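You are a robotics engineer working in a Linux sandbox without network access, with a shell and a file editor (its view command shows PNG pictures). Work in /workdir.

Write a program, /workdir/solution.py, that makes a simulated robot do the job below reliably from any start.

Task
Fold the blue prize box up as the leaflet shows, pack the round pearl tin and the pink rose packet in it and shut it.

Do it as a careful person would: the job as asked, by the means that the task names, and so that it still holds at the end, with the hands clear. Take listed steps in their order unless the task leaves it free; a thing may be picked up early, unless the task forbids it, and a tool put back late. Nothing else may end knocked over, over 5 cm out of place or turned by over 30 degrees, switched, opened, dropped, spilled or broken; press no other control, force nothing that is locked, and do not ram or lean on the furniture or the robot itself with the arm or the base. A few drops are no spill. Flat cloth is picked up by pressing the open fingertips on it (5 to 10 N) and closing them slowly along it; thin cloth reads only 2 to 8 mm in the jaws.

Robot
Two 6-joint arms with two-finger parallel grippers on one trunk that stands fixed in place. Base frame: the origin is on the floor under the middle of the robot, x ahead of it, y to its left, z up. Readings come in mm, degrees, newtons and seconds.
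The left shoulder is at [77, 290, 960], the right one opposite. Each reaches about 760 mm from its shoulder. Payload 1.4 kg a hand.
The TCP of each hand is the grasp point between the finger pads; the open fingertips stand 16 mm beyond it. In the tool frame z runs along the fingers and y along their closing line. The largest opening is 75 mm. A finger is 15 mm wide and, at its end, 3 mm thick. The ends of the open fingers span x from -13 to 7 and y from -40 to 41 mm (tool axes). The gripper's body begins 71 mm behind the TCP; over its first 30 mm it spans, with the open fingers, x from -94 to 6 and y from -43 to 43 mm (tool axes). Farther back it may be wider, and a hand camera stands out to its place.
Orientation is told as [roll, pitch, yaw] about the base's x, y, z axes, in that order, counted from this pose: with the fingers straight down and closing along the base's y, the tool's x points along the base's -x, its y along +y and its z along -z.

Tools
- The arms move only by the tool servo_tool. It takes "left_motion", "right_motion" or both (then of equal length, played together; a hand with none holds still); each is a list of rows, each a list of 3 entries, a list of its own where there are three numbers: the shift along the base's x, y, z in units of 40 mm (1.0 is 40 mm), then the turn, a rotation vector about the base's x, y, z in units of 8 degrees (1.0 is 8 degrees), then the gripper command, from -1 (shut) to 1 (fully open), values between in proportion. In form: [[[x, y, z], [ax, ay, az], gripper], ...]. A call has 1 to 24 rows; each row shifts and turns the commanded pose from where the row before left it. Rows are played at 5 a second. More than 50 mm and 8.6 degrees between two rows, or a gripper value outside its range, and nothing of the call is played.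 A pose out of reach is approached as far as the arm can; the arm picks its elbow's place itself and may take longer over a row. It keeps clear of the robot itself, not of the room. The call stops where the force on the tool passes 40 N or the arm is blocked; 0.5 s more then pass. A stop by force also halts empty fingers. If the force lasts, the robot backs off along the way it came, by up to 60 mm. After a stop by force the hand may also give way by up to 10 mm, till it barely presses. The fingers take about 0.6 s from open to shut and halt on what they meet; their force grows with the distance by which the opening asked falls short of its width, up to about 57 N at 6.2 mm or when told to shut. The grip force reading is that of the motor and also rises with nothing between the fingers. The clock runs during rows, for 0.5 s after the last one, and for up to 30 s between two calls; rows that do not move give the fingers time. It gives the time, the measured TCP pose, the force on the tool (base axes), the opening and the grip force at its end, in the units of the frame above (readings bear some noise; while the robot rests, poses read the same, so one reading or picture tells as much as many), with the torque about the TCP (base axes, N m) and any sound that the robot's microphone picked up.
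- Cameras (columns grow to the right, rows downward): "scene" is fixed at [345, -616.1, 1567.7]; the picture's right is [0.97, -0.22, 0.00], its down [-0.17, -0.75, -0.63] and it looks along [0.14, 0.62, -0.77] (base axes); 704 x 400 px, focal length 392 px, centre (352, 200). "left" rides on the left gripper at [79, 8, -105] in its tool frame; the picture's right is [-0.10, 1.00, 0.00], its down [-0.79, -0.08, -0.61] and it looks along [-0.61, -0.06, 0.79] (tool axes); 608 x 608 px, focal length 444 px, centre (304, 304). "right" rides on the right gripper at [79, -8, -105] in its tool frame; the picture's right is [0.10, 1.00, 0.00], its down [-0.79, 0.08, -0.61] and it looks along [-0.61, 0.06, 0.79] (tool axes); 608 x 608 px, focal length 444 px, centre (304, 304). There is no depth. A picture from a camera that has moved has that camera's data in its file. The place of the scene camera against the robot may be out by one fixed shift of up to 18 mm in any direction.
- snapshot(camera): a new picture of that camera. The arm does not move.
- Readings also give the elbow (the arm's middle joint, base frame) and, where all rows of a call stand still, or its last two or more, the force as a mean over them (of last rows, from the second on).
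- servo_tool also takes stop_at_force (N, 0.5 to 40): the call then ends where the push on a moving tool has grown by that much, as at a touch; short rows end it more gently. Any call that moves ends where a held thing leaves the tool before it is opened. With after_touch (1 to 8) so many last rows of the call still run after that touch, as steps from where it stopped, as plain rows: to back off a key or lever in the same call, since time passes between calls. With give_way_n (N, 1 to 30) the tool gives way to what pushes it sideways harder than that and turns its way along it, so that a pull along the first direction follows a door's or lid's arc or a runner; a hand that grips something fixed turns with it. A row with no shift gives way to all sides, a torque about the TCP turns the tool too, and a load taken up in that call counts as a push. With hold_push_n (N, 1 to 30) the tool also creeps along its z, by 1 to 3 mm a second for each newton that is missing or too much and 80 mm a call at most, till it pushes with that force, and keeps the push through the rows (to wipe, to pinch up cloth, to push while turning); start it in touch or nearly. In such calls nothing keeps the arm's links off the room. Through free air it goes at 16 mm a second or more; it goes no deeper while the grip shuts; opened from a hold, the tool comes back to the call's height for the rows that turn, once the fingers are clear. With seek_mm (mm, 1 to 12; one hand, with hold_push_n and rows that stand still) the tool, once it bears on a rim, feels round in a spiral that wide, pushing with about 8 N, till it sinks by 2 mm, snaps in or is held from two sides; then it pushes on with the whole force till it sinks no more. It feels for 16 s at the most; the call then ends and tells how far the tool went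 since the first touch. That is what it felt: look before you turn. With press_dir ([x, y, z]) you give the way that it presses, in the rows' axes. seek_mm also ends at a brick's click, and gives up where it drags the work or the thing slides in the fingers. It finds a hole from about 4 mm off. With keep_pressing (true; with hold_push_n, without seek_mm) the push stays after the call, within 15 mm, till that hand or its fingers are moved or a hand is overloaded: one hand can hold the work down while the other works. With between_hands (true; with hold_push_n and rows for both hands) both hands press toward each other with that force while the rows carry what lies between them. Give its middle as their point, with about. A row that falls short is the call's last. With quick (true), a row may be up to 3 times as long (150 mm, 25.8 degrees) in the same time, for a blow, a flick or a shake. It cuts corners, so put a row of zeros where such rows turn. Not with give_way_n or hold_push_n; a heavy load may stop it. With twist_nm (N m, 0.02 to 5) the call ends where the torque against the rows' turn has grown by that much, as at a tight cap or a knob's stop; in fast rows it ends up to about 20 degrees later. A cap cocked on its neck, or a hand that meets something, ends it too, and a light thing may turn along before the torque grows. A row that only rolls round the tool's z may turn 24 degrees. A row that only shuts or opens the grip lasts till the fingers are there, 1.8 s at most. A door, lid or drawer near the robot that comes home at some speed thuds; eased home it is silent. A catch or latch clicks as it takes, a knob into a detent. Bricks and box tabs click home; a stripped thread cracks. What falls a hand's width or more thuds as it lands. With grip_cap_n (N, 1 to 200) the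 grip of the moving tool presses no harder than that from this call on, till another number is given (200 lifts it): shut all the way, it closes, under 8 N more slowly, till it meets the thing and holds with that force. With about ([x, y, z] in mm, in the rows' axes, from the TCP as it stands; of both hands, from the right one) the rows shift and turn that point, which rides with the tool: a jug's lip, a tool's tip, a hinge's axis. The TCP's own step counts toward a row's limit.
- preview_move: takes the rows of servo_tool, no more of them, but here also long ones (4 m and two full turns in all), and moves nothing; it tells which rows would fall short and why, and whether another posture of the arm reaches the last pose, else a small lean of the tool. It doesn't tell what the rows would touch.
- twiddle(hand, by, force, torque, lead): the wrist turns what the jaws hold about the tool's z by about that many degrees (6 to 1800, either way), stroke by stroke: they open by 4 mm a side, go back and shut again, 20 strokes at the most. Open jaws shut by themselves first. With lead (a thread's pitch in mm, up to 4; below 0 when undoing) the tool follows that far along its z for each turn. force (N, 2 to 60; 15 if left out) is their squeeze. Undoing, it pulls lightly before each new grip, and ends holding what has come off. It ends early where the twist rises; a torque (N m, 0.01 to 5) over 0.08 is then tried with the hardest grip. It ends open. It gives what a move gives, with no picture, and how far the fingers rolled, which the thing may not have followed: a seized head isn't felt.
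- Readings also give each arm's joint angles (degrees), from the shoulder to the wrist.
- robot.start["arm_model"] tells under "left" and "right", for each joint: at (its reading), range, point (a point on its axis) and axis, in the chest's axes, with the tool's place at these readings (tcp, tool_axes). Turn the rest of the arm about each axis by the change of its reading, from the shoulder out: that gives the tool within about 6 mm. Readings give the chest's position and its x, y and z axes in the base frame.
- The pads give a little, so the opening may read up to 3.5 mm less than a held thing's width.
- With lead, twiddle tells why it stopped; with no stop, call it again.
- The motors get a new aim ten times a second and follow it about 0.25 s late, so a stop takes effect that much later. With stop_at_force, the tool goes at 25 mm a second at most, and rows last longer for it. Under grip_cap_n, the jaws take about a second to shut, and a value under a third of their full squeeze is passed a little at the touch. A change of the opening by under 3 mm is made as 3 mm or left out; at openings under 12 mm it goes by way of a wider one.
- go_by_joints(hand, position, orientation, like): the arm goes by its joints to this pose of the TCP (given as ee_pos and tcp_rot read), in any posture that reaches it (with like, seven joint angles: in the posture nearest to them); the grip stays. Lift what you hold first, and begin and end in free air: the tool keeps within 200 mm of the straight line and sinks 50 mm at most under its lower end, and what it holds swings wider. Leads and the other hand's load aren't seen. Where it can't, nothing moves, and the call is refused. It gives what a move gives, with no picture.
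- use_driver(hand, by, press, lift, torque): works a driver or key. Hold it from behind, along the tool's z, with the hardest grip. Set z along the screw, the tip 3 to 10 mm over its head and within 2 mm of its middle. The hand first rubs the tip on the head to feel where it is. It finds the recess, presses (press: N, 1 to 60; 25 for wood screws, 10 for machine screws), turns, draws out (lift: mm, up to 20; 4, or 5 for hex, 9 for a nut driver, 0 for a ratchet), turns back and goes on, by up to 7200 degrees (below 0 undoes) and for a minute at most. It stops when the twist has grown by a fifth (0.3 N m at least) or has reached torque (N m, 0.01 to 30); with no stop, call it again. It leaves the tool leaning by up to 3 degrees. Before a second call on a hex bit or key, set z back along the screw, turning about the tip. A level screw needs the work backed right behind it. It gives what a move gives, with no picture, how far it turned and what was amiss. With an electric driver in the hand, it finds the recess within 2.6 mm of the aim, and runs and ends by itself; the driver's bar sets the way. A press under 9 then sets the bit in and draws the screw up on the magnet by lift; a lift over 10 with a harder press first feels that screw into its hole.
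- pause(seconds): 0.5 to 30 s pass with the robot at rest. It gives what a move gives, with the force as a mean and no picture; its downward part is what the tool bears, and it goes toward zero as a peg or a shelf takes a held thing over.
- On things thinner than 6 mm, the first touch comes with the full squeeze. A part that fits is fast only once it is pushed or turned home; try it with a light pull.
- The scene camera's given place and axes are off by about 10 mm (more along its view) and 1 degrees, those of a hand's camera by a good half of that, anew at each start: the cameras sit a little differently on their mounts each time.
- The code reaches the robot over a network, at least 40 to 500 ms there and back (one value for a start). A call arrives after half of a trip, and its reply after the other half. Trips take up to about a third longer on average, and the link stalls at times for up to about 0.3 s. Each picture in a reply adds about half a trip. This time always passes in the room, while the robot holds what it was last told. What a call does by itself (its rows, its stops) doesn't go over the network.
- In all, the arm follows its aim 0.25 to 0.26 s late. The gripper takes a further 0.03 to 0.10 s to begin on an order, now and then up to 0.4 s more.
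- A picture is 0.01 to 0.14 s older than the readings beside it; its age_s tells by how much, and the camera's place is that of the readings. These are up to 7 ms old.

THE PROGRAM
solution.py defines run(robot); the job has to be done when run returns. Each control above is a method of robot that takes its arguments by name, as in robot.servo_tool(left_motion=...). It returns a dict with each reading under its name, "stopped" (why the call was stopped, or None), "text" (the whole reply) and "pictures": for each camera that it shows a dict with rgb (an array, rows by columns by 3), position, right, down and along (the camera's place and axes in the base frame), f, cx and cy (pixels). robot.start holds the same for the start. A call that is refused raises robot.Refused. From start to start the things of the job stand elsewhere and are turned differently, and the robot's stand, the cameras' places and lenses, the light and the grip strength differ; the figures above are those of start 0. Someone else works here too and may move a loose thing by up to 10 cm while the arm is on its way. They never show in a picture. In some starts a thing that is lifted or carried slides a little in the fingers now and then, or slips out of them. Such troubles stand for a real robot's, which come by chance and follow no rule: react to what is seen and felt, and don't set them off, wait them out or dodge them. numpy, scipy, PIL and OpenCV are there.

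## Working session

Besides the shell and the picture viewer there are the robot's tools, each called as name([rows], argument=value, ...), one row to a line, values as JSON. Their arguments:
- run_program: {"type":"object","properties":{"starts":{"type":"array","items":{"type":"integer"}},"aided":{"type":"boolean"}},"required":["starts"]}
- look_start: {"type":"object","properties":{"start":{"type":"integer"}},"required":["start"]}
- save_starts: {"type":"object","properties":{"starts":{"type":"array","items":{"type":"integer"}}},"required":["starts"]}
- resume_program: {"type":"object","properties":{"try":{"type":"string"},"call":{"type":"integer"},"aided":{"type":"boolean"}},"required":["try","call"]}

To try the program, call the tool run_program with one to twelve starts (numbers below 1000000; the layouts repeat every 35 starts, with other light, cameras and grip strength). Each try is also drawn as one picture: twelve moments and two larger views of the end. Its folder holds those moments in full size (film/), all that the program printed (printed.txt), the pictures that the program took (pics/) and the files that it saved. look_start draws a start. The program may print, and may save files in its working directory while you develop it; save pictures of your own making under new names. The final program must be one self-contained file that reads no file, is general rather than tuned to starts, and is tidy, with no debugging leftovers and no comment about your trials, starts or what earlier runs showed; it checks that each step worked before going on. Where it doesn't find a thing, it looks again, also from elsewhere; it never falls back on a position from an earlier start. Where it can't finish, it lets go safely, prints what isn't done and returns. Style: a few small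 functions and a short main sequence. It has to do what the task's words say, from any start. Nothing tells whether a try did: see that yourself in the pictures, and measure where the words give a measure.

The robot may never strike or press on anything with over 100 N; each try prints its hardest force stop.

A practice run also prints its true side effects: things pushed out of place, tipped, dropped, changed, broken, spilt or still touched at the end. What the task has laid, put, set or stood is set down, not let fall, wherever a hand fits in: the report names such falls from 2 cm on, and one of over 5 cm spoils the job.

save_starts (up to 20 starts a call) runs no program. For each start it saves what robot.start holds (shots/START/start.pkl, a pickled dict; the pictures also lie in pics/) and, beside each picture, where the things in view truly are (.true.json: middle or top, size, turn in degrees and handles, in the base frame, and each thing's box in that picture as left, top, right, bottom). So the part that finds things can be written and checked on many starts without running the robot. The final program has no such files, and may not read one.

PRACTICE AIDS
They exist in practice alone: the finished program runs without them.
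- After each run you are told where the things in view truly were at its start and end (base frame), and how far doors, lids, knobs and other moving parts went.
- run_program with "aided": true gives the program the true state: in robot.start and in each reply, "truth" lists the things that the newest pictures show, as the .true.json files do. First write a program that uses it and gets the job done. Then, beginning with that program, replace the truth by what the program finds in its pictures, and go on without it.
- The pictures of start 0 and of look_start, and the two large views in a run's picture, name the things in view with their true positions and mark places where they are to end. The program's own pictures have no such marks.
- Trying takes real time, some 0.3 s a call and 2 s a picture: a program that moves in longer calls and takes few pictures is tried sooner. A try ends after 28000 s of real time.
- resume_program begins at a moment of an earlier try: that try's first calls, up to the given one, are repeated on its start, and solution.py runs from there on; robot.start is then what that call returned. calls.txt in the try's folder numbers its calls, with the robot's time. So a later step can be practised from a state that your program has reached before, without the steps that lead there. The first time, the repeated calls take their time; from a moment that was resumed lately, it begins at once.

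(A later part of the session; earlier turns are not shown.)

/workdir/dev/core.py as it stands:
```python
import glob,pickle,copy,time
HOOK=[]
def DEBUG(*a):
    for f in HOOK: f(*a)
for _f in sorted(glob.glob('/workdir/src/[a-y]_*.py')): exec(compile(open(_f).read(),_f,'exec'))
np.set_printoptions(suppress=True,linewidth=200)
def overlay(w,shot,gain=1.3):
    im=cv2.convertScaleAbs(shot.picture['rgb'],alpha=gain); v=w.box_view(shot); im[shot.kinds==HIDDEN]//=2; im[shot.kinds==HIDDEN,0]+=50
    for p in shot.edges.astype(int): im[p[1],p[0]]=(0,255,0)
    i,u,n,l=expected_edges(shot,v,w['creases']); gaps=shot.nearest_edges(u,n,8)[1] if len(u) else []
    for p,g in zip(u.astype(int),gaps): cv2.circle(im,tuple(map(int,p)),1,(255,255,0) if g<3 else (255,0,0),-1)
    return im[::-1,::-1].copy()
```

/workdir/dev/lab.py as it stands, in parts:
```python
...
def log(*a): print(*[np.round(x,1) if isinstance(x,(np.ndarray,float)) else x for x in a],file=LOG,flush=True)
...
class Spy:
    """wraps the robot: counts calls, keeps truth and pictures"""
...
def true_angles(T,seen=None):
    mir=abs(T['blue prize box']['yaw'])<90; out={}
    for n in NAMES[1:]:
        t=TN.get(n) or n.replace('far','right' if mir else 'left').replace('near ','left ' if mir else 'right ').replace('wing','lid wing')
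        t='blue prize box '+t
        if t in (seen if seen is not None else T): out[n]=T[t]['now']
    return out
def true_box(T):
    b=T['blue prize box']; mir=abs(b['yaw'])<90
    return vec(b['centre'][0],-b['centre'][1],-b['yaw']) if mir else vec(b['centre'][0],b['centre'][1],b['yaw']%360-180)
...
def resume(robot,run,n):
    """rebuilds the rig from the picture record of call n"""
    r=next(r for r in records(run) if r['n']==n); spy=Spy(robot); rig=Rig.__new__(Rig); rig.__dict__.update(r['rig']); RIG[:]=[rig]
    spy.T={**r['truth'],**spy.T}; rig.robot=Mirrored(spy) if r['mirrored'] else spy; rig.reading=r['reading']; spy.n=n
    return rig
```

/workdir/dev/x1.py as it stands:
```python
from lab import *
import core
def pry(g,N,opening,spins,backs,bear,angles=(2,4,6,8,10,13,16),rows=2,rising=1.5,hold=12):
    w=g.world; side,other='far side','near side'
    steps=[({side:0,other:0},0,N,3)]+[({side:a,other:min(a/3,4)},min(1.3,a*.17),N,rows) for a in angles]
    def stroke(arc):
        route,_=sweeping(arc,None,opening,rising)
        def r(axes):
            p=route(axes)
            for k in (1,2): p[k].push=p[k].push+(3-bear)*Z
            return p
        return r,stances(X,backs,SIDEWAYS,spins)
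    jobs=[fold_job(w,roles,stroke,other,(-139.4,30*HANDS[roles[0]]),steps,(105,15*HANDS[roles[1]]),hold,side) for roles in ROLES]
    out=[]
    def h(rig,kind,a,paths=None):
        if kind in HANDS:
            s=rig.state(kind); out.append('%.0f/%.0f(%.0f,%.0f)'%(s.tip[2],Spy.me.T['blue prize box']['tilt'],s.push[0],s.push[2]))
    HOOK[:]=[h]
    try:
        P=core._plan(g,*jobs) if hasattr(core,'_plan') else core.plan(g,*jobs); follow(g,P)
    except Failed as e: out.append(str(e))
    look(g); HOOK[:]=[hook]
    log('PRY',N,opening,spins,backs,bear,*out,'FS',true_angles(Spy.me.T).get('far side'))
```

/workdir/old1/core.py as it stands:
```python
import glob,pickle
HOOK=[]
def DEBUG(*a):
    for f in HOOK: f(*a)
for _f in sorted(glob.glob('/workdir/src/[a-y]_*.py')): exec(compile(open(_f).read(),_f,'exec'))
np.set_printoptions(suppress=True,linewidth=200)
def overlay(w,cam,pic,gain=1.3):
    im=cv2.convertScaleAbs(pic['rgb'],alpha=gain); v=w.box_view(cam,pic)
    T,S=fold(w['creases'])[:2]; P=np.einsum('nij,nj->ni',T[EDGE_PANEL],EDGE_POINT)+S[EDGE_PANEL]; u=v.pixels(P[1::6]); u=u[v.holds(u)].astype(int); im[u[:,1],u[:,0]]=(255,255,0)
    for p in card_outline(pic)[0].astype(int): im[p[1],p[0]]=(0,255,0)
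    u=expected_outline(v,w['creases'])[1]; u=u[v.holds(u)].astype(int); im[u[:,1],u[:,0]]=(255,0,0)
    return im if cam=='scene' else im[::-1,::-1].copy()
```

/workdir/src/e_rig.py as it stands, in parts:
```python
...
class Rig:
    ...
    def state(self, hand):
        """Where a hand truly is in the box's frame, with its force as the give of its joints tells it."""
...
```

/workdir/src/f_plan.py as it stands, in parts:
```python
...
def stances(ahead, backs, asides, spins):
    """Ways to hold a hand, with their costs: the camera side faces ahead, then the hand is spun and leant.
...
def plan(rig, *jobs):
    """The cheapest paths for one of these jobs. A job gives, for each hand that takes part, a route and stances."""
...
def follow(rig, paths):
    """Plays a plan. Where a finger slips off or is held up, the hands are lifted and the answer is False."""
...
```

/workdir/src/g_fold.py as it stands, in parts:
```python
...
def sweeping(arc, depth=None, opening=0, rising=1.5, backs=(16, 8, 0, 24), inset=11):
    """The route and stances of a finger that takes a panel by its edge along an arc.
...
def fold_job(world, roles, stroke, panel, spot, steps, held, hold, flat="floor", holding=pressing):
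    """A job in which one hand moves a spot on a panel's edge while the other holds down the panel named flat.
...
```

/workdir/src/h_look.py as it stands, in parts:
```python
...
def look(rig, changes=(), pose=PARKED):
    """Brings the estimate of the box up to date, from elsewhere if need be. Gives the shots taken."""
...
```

resume_program(try="063_start5", call=36, aided=true)

```text
start 5: the program ran to its end; ended at 284 s after 131 calls; force stops 0; side effects: none; picture: runs/064_start5/film.png
truly, at the start (base frame, mm): blue prize box middle [317.0, -15.0, 751.0], turned 176.0 degrees; round pearl tin middle [344.0, 264.0, 760.0], turned -54.0 degrees; blue prize box inside top [317.0, -17.0, 753.0], turned 176.0 degrees; blue prize box wall top middle [327.0, 117.0, 751.0], turned to -0.0 degrees (shut 90.0, open 0.0); blue prize box front wall middle [325.0, 90.0, 751.0], turned to -0.0 degrees (shut 90.0, open 0.0); blue prize box inner wall middle [329.0, 144.0, 751.0], turned to 0.0 degrees (shut 90.0, open 0.0); blue prize box right front ear middle [210.0, 100.0, 751.0], turned to -0.0 degrees (shut 90.0, open 0.0); blue prize box back wall middle [309.0, -121.0, 751.0], turned to -0.0 degrees (shut 90.0, open 0.0); blue prize box lid middle [302.0, -221.0, 751.0], turned to 0.0 degrees (shut 90.0, open 0.0); blue prize box left front ear middle [441.0, 83.0, 751.0], turned to -0.0 degrees (shut 90.0, open 0.0); blue prize box left back ear middle [424.0, -129.0, 751.0], turned to 0.0 degrees (shut 90.0, open 0.0); blue prize box right back ear middle [194.0, -112.0, 751.0], turned to 0.0 degrees (shut 90.0, open 0.0); blue prize box right side middle [202.0, -7.0, 751.0], turned to 0.0 degrees (shut 90.0, open 0.0); blue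 prize box left lid wing middle [406.0, -232.0, 751.0], turned to 0.0 degrees (shut 90.0, open 0.0); blue prize box right lid wing middle [196.0, -216.0, 751.0], turned to 0.0 degrees (shut 90.0, open 0.0); blue prize box left side middle [433.0, -24.0, 751.0], turned to 0.0 degrees (shut 90.0, open 0.0)
truly, at the end (base frame, mm): blue prize box middle [434.0, -4.0, 751.0], turned 175.0 degrees; round pearl tin middle [341.0, 304.0, 760.0], turned -54.0 degrees; blue prize box inside top [434.0, -6.0, 753.0], turned 175.0 degrees; pink rose packet middle [536.0, -349.0, 760.0], turned -42.0 degrees; blue prize box lid flap middle [410.0, -306.0, 752.0], turned to 0.3 degrees (shut 90.0, open 0.0); blue prize box right lid wing middle [312.0, -205.0, 752.0], turned to 0.2 degrees (shut 90.0, open 0.0); blue prize box lid middle [418.0, -210.0, 751.0], turned to -0.0 degrees (shut 90.0, open 0.0); blue prize box left lid wing middle [523.0, -221.0, 752.0], turned to 1.4 degrees (shut 90.0, open 0.0); blue prize box back wall middle [426.0, -110.0, 752.0], turned to 0.0 degrees (shut 90.0, open 0.0); blue prize box right back ear middle [311.0, -100.0, 752.0], turned to -0.0 degrees (shut 90.0, open 0.0); blue prize box inner wall middle [447.0, 155.0, 752.0], turned to 0.0 degrees (shut 90.0, open 0.0); blue prize box right front ear middle [327.0, 112.0, 752.0], turned to -0.0 degrees (shut 90.0, open 0.0); blue prize box wall top middle [445.0, 128.0, 752.0], turned to 0.3 degrees (shut 90.0, open 0.0); blue prize box left back ear middle [541.0, -118.0, 752.0], turned to 1.0 degrees (shut 90.0, open 0.0); blue prize box front wall middle [442.0, 101.0, 752.0], turned to 0.3 degrees (shut 90.0, open 0.0); blue prize box right side middle [319.0, 5.0, 752.0], turned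 to 0.7 degrees (shut 90.0, open 0.0)
truly, parts that move: blue prize box wall top turns from 90 (shut) to 0 (open) degrees: -0 at the start, -0 to 0.6 on the way, 0.3 at the end; blue prize box front wall turns from 90 (shut) to 0 (open) degrees: -0 at the start, -0.3 to 0.6 on the way, 0.3 at the end; blue prize box inner wall turns from 90 (shut) to 0 (open) degrees: 0 at the start, 0 to 0 on the way, 0 at the end; blue prize box right front ear turns from 90 (shut) to 0 (open) degrees: -0 at the start, -0.2 to 0.2 on the way, -0 at the end; blue prize box back wall turns from 90 (shut) to 0 (open) degrees: -0 at the start, -0.2 to 4.5 on the way, 0 at the end; blue prize box lid turns from 90 (shut) to 0 (open) degrees: 0 at the start, -0.6 to 1.4 on the way, -0 at the end; blue prize box left front ear turns from 90 (shut) to 0 (open) degrees: -0 at the start, -0.3 to 0.3 on the way, 0.1 at the end; blue prize box left back ear turns from 90 (shut) to 0 (open) degrees: 0 at the start, 0 to 1 on the way, 1 at the end
```

```bash
cd /workdir; grep -v '^ *?' runs/064*/log.txt | cut -c1-220
```

```text
 plan 4s l lean(-8,-0) yaw -90 o0 r lean(-0,-20) yaw -28 o0
PRY 6 0 (90, -90) [8] 3 -1/0(6,-2) 9/2(6,0) 18/4(6,-0) 27/6(6,-0) 35/8(6,-0) 42/10(6,0) 62/0(2,-0) 72/0(-0,0) 89/0(0,-1) FS -0.0
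 plan 5s l lean(-8,-0) yaw -90 o0 r lean(15,-29) yaw -90 o0
PRY 10 0 (90, -90) [8] 3 -1/0(10,-4) 9/2(10,0) 18/4(9,-0) 27/6(9,-0) 35/8(9,-0) 44/10(9,-1) 72/0(2,0) FS 0.0
 plan 4s l lean(-8,-20) yaw -87 o0 r lean(-0,-20) yaw -28 o0
PRY 6 0 (90, -90) [8] 7 3/0(7,-8) 10/2(5,0) 18/4(5,0) 27/6(4,1) 36/8(4,1) 47/0(2,-0) 59/0(-0,1) 69/0(-0,-0) 89/0(0,-0) FS -0.0
 plan 3s l lean(-6,10) yaw -91 o75 r lean(-0,-20) yaw 90 o0
PRY 6 75 (90, -90) [6] 5 4/0(6,-4) 13/2(6,0) 21/4(6,1) 30/7(6,1) 38/8(6,1) 48/11(6,-0) 59/13(6,-0) 69/16(6,1) 93/0(0,-1) FS 0.3
 plan 3s l lean(-6,-0) yaw -90 o75 r lean(15,-19) yaw -90 o0
   ! 129 ['left hand OOR: row 1 (row 1: the arm would meet the other arm; short by 5.0 mm and 0.0 degrees)']
   ! 130 ['left hand OOR: row 5 (row 5: the arm would meet the other arm; short by 23.0 mm and 1.0 degrees)']
PRY 10 75 (90, -90) [6] 5 2/0(10,-4) 11/2(10,1) 20/4(10,1) 29/7(10,1) 39/9(10,-0) 45/10(9,0) 48/11(0,0) FS 3.7
PRY 6 0 [0] [0] 5 the hands cannot get at it FS 3.7
PRY 6 0 [0] [7] 5 the hands cannot get at it FS 3.7
 plan 3s l lean(-16,10) yaw -93 o0 r lean(-0,-20) yaw -58 o0
   ! 149 ['stopped in row 11 (right hand): the arm was blocked (hand on something outside); the commanded pose is now the measured one']
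PRY 6 0 (90, -90) [16] 5 14/0(0,0) FS 1.6
 plan 2s l lean(-8,-0) yaw -90 o0 r lean(-0,-30) yaw -27 o0
PRY 8 0 (90, -90) [8] 5 -1/0(7,-4) 79/0(3,-0) FS 0.3
```

```bash
cd /workdir; cat >> dev/x1.py <<'EOF'
def direct(g,end,N,back=5,angles=(5,10,16,22),opening=75,panel='side',bear=3):
    w=g.world; side=end+' '+panel; f=ENDS[end]
    steps=[({side:0},0,N,3)]+[({side:a},min(4,a*.4),N,2) for a in angles]
    def stroke(arc):
        route,_=sweeping(arc,None,opening)
        def r(axes):
            p=route(axes)
            for k in (1,2): p[k].push=p[k].push+(3-bear)*Z
            return p
        return r,stances(-f*X,[back,back+4],SIDEWAYS,(90,-90))
    if panel=='side': jobs=[fold_job(w,roles,stroke,side,(139.4*f,40*HANDS[roles[0]]),steps,(0,20*HANDS[roles[1]]),16) for roles in ROLES]
    else: jobs=[fold_job(w,ROLES[1],stroke,side,(126.9*f,-205),steps,(0,-170),13)]
    out=[]
    def h(rig,kind,a,paths=None):
        if kind in HANDS:
            s=rig.state(kind); out.append('%.0f/%.0f(%.0f,%.0f)'%(s.tip[2],true_angles(Spy.me.T).get(side,-99),s.push[0],s.push[2]))
    HOOK[:]=[h]
    try: follow(g,core.plan(g,*jobs))
    except Failed as e: out.append(str(e))
    look(g,{side:2}); HOOK[:]=[hook]
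    log('DIRECT',side,N,back,*out,'rest',true_angles(Spy.me.T).get(side),true_box(Spy.me.T))
EOF
cat > solution.py <<'EOF'
import sys; sys.path.insert(0,'/workdir/dev')
from x1 import *
def run(robot):
    g=resume(robot,'063_start5',36)
    direct(g,'far',6.5)
    direct(g,'near',6.5)
    direct(g,'far',9,panel='wing')
    direct(g,'near',6.5,panel='wing')
    direct(g,'far',9)
    direct(g,'near',9)
EOF
```

```text
(no output)
```

resume_program(try="063_start5", call=36, aided=true)

```text
start 5: the program ran to its end; ended at 212 s after 73 calls; force stops 0; side effects: none; picture: runs/065_start5/film.png
truly, at the start (base frame, mm): blue prize box middle [317.0, -15.0, 751.0], turned 176.0 degrees; round pearl tin middle [344.0, 264.0, 760.0], turned -54.0 degrees; blue prize box inside top [317.0, -17.0, 753.0], turned 176.0 degrees; blue prize box wall top middle [327.0, 117.0, 751.0], turned to -0.0 degrees (shut 90.0, open 0.0); blue prize box front wall middle [325.0, 90.0, 751.0], turned to -0.0 degrees (shut 90.0, open 0.0); blue prize box inner wall middle [329.0, 144.0, 751.0], turned to 0.0 degrees (shut 90.0, open 0.0); blue prize box right front ear middle [210.0, 100.0, 751.0], turned to -0.0 degrees (shut 90.0, open 0.0); blue prize box back wall middle [309.0, -121.0, 751.0], turned to -0.0 degrees (shut 90.0, open 0.0); blue prize box lid middle [302.0, -221.0, 751.0], turned to 0.0 degrees (shut 90.0, open 0.0); blue prize box left front ear middle [441.0, 83.0, 751.0], turned to -0.0 degrees (shut 90.0, open 0.0); blue prize box left back ear middle [424.0, -129.0, 751.0], turned to 0.0 degrees (shut 90.0, open 0.0); blue prize box right back ear middle [194.0, -112.0, 751.0], turned to 0.0 degrees (shut 90.0, open 0.0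); blue prize box right side middle [202.0, -7.0, 751.0], turned to 0.0 degrees (shut 90.0, open 0.0); blue prize box left lid wing middle [406.0, -232.0, 751.0], turned to 0.0 degrees (shut 90.0, open 0.0); blue prize box right lid wing middle [196.0, -216.0, 751.0], turned to 0.0 degrees (shut 90.0, open 0.0); blue prize box left side middle [433.0, -24.0, 751.0], turned to 0.0 degrees (shut 90.0, open 0.0)
truly, at the end (base frame, mm): blue prize box middle [397.0, 16.0, 751.0], turned -178.0 degrees; round pearl tin middle [341.0, 304.0, 760.0], turned -54.0 degrees; blue prize box inside top [397.0, 14.0, 753.0], turned -178.0 degrees; pink rose packet middle [536.0, -349.0, 760.0], turned -42.0 degrees; blue prize box lid flap middle [407.0, -286.0, 752.0], turned to 0.6 degrees (shut 90.0, open 0.0); blue prize box right lid wing middle [298.0, -197.0, 752.0], turned to 0.4 degrees (shut 90.0, open 0.0); blue prize box lid middle [403.0, -190.0, 752.0], turned to -0.0 degrees (shut 90.0, open 0.0); blue prize box inner wall middle [392.0, 176.0, 752.0], turned to 0.0 degrees (shut 90.0, open 0.0); blue prize box wall top middle [393.0, 149.0, 752.0], turned to 0.6 degrees (shut 90.0, open 0.0); blue prize box left lid wing middle [509.0, -190.0, 752.0], turned to 0.5 degrees (shut 90.0, open 0.0); blue prize box front wall middle [394.0, 122.0, 752.0], turned to 0.2 degrees (shut 90.0, open 0.0); blue prize box right front ear middle [278.0, 120.0, 752.0], turned to 0.2 degrees (shut 90.0, open 0.0); blue prize box back wall middle [400.0, -90.0, 752.0], turned to 0.0 degrees (shut 90.0, open 0.0); blue prize box right back ear middle [285.0, -93.0, 752.0], turned to 0.2 degrees (shut 90.0, open 0.0); blue prize box left front ear middle [509.0, 127.0, 752.0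], turned to 0.1 degrees (shut 90.0, open 0.0); blue prize box left back ear middle [516.0, -86.0, 752.0], turned to 0.2 degrees (shut 90.0, open 0.0)
truly, parts that move: blue prize box wall top turns from 90 (shut) to 0 (open) degrees: -0 at the start, -0 to 0.6 on the way, 0.6 at the end; blue prize box front wall turns from 90 (shut) to 0 (open) degrees: -0 at the start, -0 to 0.2 on the way, 0.2 at the end; blue prize box inner wall turns from 90 (shut) to 0 (open) degrees: 0 at the start, 0 to 0 on the way, 0 at the end; blue prize box right front ear turns from 90 (shut) to 0 (open) degrees: -0 at the start, -0 to 0.2 on the way, 0.2 at the end; blue prize box back wall turns from 90 (shut) to 0 (open) degrees: -0 at the start, -0.1 to 0.2 on the way, 0 at the end; blue prize box lid turns from 90 (shut) to 0 (open) degrees: 0 at the start, -0.2 to 0.1 on the way, -0 at the end; blue prize box left front ear turns from 90 (shut) to 0 (open) degrees: -0 at the start, -0 to 0.1 on the way, 0.1 at the end; blue prize box left back ear turns from 90 (shut) to 0 (open) degrees: 0 at the start, 0 to 0.2 on the way, 0.2 at the end
```

```bash
cd /workdir; grep -v '^ *?' runs/065*/log.txt | cut -c1-220
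```

```text
 plan 3s l lean(8,20) yaw 93 o75 r lean(-0,-20) yaw -28 o0
DIRECT far side 6.5 5 9/0(-7,-3) 11/2(-7,2) 17/9(-7,3) 23/0(-0,1) rest 0.0 [384.  21.   0.]
 plan 2s r lean(-9,-0) yaw 90 o75 l lean(15,19) yaw -33 o0
   ! 60 ['right hand OOR: row 5 (row 5: the arm would meet the other arm; short by 20.0 mm and 0.0 degrees)']
DIRECT near side 6.5 5 7/0(6,-3) 8/2(6,3) 20/0(2,4) 31/0(-1,1) rest 0.3 [384.  21.   0.]
 plan 2s r lean(8,-20) yaw -93 o74 l lean(-0,30) yaw 56 o0
DIRECT far wing 9 5 5/0(-9,-1) 11/9(-8,2) 23/0(-2,0) rest 0.5 [400.  17.   1.]
DIRECT near wing 6.5 5 the hands cannot get at it rest 0.4 [400.  17.   1.]
 plan 3s l lean(5,20) yaw 92 o75 r lean(-0,-20) yaw -58 o0
DIRECT far side 9 5 7/0(-9,-2) 11/4(-9,1) 15/10(-9,2) 16/0(-3,0) rest 0.0 [399.  16.   2.]
 plan 2s l lean(-8,20) yaw -93 o75 r lean(15,-19) yaw 5 o0
DIRECT near side 9 5 6/-0(9,-3) 11/6(9,1) 15/12(10,2) 55/0(1,1) rest 0.1 [397.  16.   2.]
```

```bash
cd /workdir; bash dev/L 063_start7 90,146 | grep -v '^ ?'; bash dev/L 063_start7 191,215| grep -v '^ ?'; grep -n -A22 '^def rolling' old1/src/*.py | cut -d- -f3- | cut -c1-170; grep -n -i -A9 'def roll\|def side\|def ear' old1/steps.py | cut -c1-260
```

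```text
#### runs/063_start7
look 90 0.91 (396,13,1) e(4,0,0.4) FS=14
== 90 far side t=178  plan 6s l lean(3,30) yaw -88 o73 r lean(-0,-20) yaw -58 o0
 glance 95 0.94 1599 (0.3,-0.8,-0.8) (-0.2,-0.9,0.0)
96 . 3 m(-2,0,-1) l(104,40,6) r(-1,-21,8) lid=-0
97 . 4 m(3,-1,-0) l(100,41,18) r(-1,-20,8) FS=32
98 . 5 m(-2,-1,6) l(102,41,23) r(-1,-21,8) FS=40
99 . 5 m(-1,-0,4) l(102,40,24) r(-1,-20,8)
100 . 6 m(-3,-1,4) l(100,41,32) r(-1,-20,8) FS=58
101 . 7 m(-2,-1,2) l(88,41,38) r(-1,-20,8) FS=78
102 . 8 m(-2,-1,0) l(76,41,40) r(-1,-20,8) FS=94
103 . 9 m(-4,-1,-1) l(68,41,39) r(-1,-20,8) FS=107
104 . 10 m(-0,-0,0) l(55,40,31) r(-1,-20,8) front=0 FS=134
106 . 11 m(1,-1,1) l(54,41,31) r(-1,-20,8)
107 . 15 m(-3,-1,1) l(88,41,84) r(-1,-19,87) FS=78
look 111 0.92 (395,14,2) e(4,1,-0.4) FS=80
== 111 near side t=225  plan 8s r lean(-22,-20) yaw 98 o74 l lean(15,29) yaw -33 o0
 glance 115 0.95 2019 (-0.8,0.3,-0.3) (-1.1,0.2,0.1)
116 . 3 m(-0,-3,-1) r(-101,-37,8) l(-2,19,6) NS=0
117 . 4 m(-0,-2,-1) r(-100,-38,20) l(-4,20,5) NS=16
118 . 5 m(-0,-1,1) r(-99,-39,27) l(-2,19,6) NS=31
119 . 6 m(-2,-1,0) r(-95,-39,34) l(-2,19,6) NS=50
120 . 7 m(-1,-1,2) r(-92,-39,36) l(-1,18,6) NS=66
121 . 8 m(3,-1,2) r(-86,-39,38) l(-1,19,6) NS=78
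122 . 9 m(4,-0,1) r(-75,-40,39) l(-1,18,6) NS=92
123 . 10 m(4,-0,-1) r(-65,-40,38) l(-1,18,6) NS=108
124 . 11 m(1,-1,-1) r(-53,-39,32) l(-1,19,6) NS=130
126 . 12 m(0,-1,-1) r(-53,-39,32) l(-1,18,6)
127 . 16 m(1,-0,-1) r(-85,-40,86) l(3,21,87) NS=76
look 130 0.80 (396,14,2) e(4,1,0.2) NS=78
== 130 far front ear t=266  plan 2s l lean(-0,15) yaw 59 o0 r lean(8,-30) yaw 90 o40
 glance 135 0.77 2133 (-0.2,-0.5,0.1) (-0.8,-0.3,-0.8)
136 . 4 m(4,2,5) l(81,106,31) r(89,-48,15) FS=83 FFE=13 x=385 y=6 yaw=6
137 . 5 m(-3,-1,3) l(69,100,34) r(89,-48,16) FFE=36
138 . 6 m(-8,-3,1) l(63,85,37) r(89,-48,16) FFE=80
139 . 7 m(-5,2,-1) l(59,57,39) r(89,-48,16) FFE=135
140 . 8 m(-0,-2,-3) l(67,41,39) r(90,-49,15) FFE=171
141 . 9 m(-1,-0,-2) l(67,39,39) r(89,-48,15)
142 . 12 m(-5,-2,0) l(59,48,85) r(92,-50,84) FS=79 FFE=100
look 146 0.93 (388,6,6) e(4,1,0.4) FFE=102/100
== 146 near front ear t=303  plan 1s l lean(-0,15) yaw 29 o0 r lean(-8,-30) yaw 90 o40
#### runs/063_start7
look 191 0.92 (388,8,2) e(5,1,0.3) FFE=97/94 NBE=90/91
== 191 rolling the front wall over t=401  plan 1s l lean(-0,30) yaw 0 o0 r lean(-8,-20) yaw 90 o40
 glance 195 0.90 3142 (-0.3,0.9,0.1) (-0.2,1,0.0)
196 . 5 m(3,7,-1) l(-3,171,5) r(-100,-42,29) o 2.2 NS=80 x=378 y=-0 yaw=-1 tilt=4
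197 . 6 m(-3,10,-3) l(3,160,9) r(-102,-46,17) o 2.2 front=10 rim=6 inner=5 NS=83 y=-8 tilt=1
198 . 7 m(-4,9,-3) l(4,160,16) r(-103,-44,16) o 2.2 front=12 yaw=-3
199 . 8 m(-3,6,1) l(3,150,40) r(-103,-44,15) o 2.2 front=24 rim=9 inner=8
200 . 9 m(-1,-1,5) l(1,135,60) r(-102,-43,16) o 2.2 front=39
201 . 10 m(4,-3,6) l(-4,113,79) r(-102,-43,16) o 2.2 front=56 NS=86
202 . 11 m(4,-2,2) l(-4,91,89) r(-101,-43,16) o 2.2 front=72 rim=7
203 . 12 m(0,2,-4) l(-0,94,81) r(-100,-44,16) o 2.2 front=85 inner=5 NS=91
204 . 13 m(1,1,-3) l(-1,79,77) r(-100,-44,16) o 2.2 front=91 rim=12 inner=9
205 . 14 m(1,-2,-4) l(-1,71,65) r(-99,-44,16) o 2.2 rim=25 inner=13 NFE=100
206 . 15 m(1,-1,-5) l(-1,64,53) r(-99,-44,16) o 2.2 rim=48 FS=80 FFE=99
207 . 16 m(0,7,-2) l(-0,56,42) r(-100,-44,16) o 2.2 rim=85 inner=11 FS=90 FFE=107 NFE=91
208 . 17 m(1,3,-16) l(-1,55,43) r(-100,-44,16) o 2.2 rim=89 FS=92
209 . 17 m(1,3,-16) l(-1,55,43) r(-100,-44,16) o 2.2 NFE=93
210 . 17 m(1,3,-16) l(-1,55,43) r(-100,-44,16) o 2.2
look 215 0.90 (384,-9,-3) e(4,-2,0.2) front=42/52 rim=29/50 inner=35/1 FFE=95/100
== 215 rolling the front wall over t=446  plan 2s l lean(-0,19) yaw 0 o0 r lean(-8,-20) yaw 90 o40
old1/src/g_fold.py:100:def rolling(arc):
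    """The route and stances of a hand that raises the front wall, rolls the inner wall over it and pinches them."""
    def route(axes):
        back = np.degrees(np.arcsin(-axes[1, 2]))

        def jaws(y, z, opening, lean, *more):
            tilt = turn(-lean * X)
            return Aim(vec(arc[0][0][0], y, z) + tilt @ Y * opening / 2, tilt @ turn(back * X) @ axes, opening, *more)
        path = sweeping(arc, 17, 0, 0.3)[0](axes)[:-2]
        return path[:1] * 2 + path + [
            jaws(83, 84, 42, 20, (0, -3.2, 0), 5, -Y), jaws(67, 82, 42, 20, (0, -4.5, -2), 4, -Y),
            jaws(56, 72, 46, 30, (0, -3, -4), 4, -unit(Y + Z)), jaws(50, 60, 46, 32, (0, -1.5, -5.5), 4, -Z),
            jaws(56, 48, 32, 28, (0, -2.5, -8), 8, -Z), jaws(48, 32, 36, 16, (0, -4, -7), 5, -Z),
            jaws(58, 23, 25, 8, (0, -4, -4), 4, -Z),
            jaws(75, 20, 7, 0, (0, -4, -3), 4), jaws(75, 20, 7, 0, (0, -4, -6), 5, -Y),
            jaws(35, 25, 70, 0, (0, 0, 0), 4), jaws(35, 95, 70, 0)]
    return route, stances(-Y, (30, 22), SIDEWAYS[:5], (90, -90))


def fold_job(world, roles, stroke, panel, spot, steps, held, hold, flat="floor", holding=pressing):
    """A job in which one hand moves a spot on a panel's edge while the other holds down the panel named flat.
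    A step gives the crease angles, the force along the fold, the force into the edge and its number of rows."""
    shapes, arc = [with_angles(world["creases"], step[0]) for step in steps], []
11:def ear(g,n,top=142):
12-    w=g.world; a0=w.angle(n); flip=ENDS[n.split()[0]]; sy=PANELS[n][1][1]; r=ROLES[int(sy<0)]
13-    sd=PANELS[n][0]; st=[({n:a0},0,0,3)]+[({n:a,sd:85},1.5,0,3) for a in np.linspace(a0,top,6)[1:]]+[({n:top,sd:85},1.3,0,20)]
14-    return plan(g,fold_job(w,r,partial(swinging,hand=r[0]),n,(flip*137.5,sy*117),st,(flip*93.5,-sy*50),6,holding=clamping))
15:def roll(g):
16-    w=g.world; a0=max(w.angle('front'),11)
17-    st=[({'front':a0},0,4,3)]+[({'front':a,'rim':b,'inner':c},T,N,r) for a,b,c,T,N,r in((a0-3,5,5,1.5,5,3),(a0,6,6,2.2,5.5,3),(26,9,8,3.2,5.5,4),(45,9,8,3,4,3),(62,8,8,2.5,2,3),(76,8,8,2.3,0,3))]
18-    return plan(g,*[fold_job(w,ROLES[0],rolling,'inner',(0,182.4),st,(94*f,-35),12,holding=lifting) for f in (1,-1)])
19-def do(g,P,name=None):
20-    ok=follow(g,told(P)); park(g,*HANDS); g.picture('scene'); tlook(g,'left','right'); show(g)
21-    if not ok: raise Abort
22-    if name: save(g,name)
23-def carry(g,x,y,yaw=0):
24-    w=g.world; o,F=w.box(); shift=F.T@(vec(x,y,o[2])-o); dy=yaw-w['box'][5]
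```

```bash
cd /workdir; sed -n 1,10p old1/steps.py | cut -c1-250; grep -h "side(\|ear(" runs/0[3-5]*/solution.py | sort | uniq -c | sort -rn | head -8 | cut -c1-200
```

```text
from lab import *
ENDS={'near':-1,'far':1}
def tilt(g,where,depth=None):
    flip=ENDS[where]; n=where+' side'; o=('near' if flip>0 else 'far')+' side'; w=g.world; a0=w.angle(n); b=w.angle(o)
    st=[({n:a0},0,6,3)]+[({n:a,o:b+e},T,6,r) for a,e,T,r in((a0+3,1,.5,3),(14,4,1.3,3),(28,4,1.3,3),(42,5,1.5,3),(42,5,1.5,15),(30,3,.8,3),(18,1,.4,3))]
    return plan(g,*[fold_job(w,r,partial(sweeping,depth=depth,opening=op),o,(-flip*139.4,30*HANDS[r[0]]),st,(105*flip,15*HANDS[r[1]]),12,n) for r in ROLES for op in ((0,75) if b>6 else (0,))])
def sweep(g,where,depth=None,ops=(0,75)):
    flip=ENDS[where]; n=where+' side'; w=g.world; a0=w.angle(n)
    st=[({n:a},T,N,3) for a,T,N in[(a0,0,5),(a0+15,3.8,6),((a0+70)/2,3.8,5),(55,3.8,4),(72,3.8,2),(90,3.5,0),(110,3.3,0),(133,3.3,0)]]+[({n:133},3.3,0,30)]
    return plan(g,*[fold_job(w,r,partial(sweeping,depth=depth,opening=op),n,(flip*139.4,40*HANDS[r[0]]),st,(0,20*HANDS[r[1]]),16) for r in ROLES for op in ops])
      2     for n in('near front ear','far front ear','near back ear','far back ear'): do(g,ear(g,n))
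      1     HOOK.clear()
```

```bash
cd /workdir/dev; cat v2.py; python v2.py 4 0.6 063_start11/31 063_start11/40 063_start11/37 063_start15/22
```

```text
from core import *
from ov import *
import sys
ims=[]
for a in sys.argv[3:]:
    run,n=a.split('/'); r=[r for r in load(run) if r['n']==int(n)][0]
    im=cv2.convertScaleAbs(r['pic']['rgb'] if r['cam']=='scene' else r['pic']['rgb'][::-1,::-1],alpha=1.4); cv2.putText(im,f"{a} {r['cam']}",(3,22),0,.8,(255,255,0),2); ims.append(im)
montage(ims,int(sys.argv[1]),float(sys.argv[2]))
```

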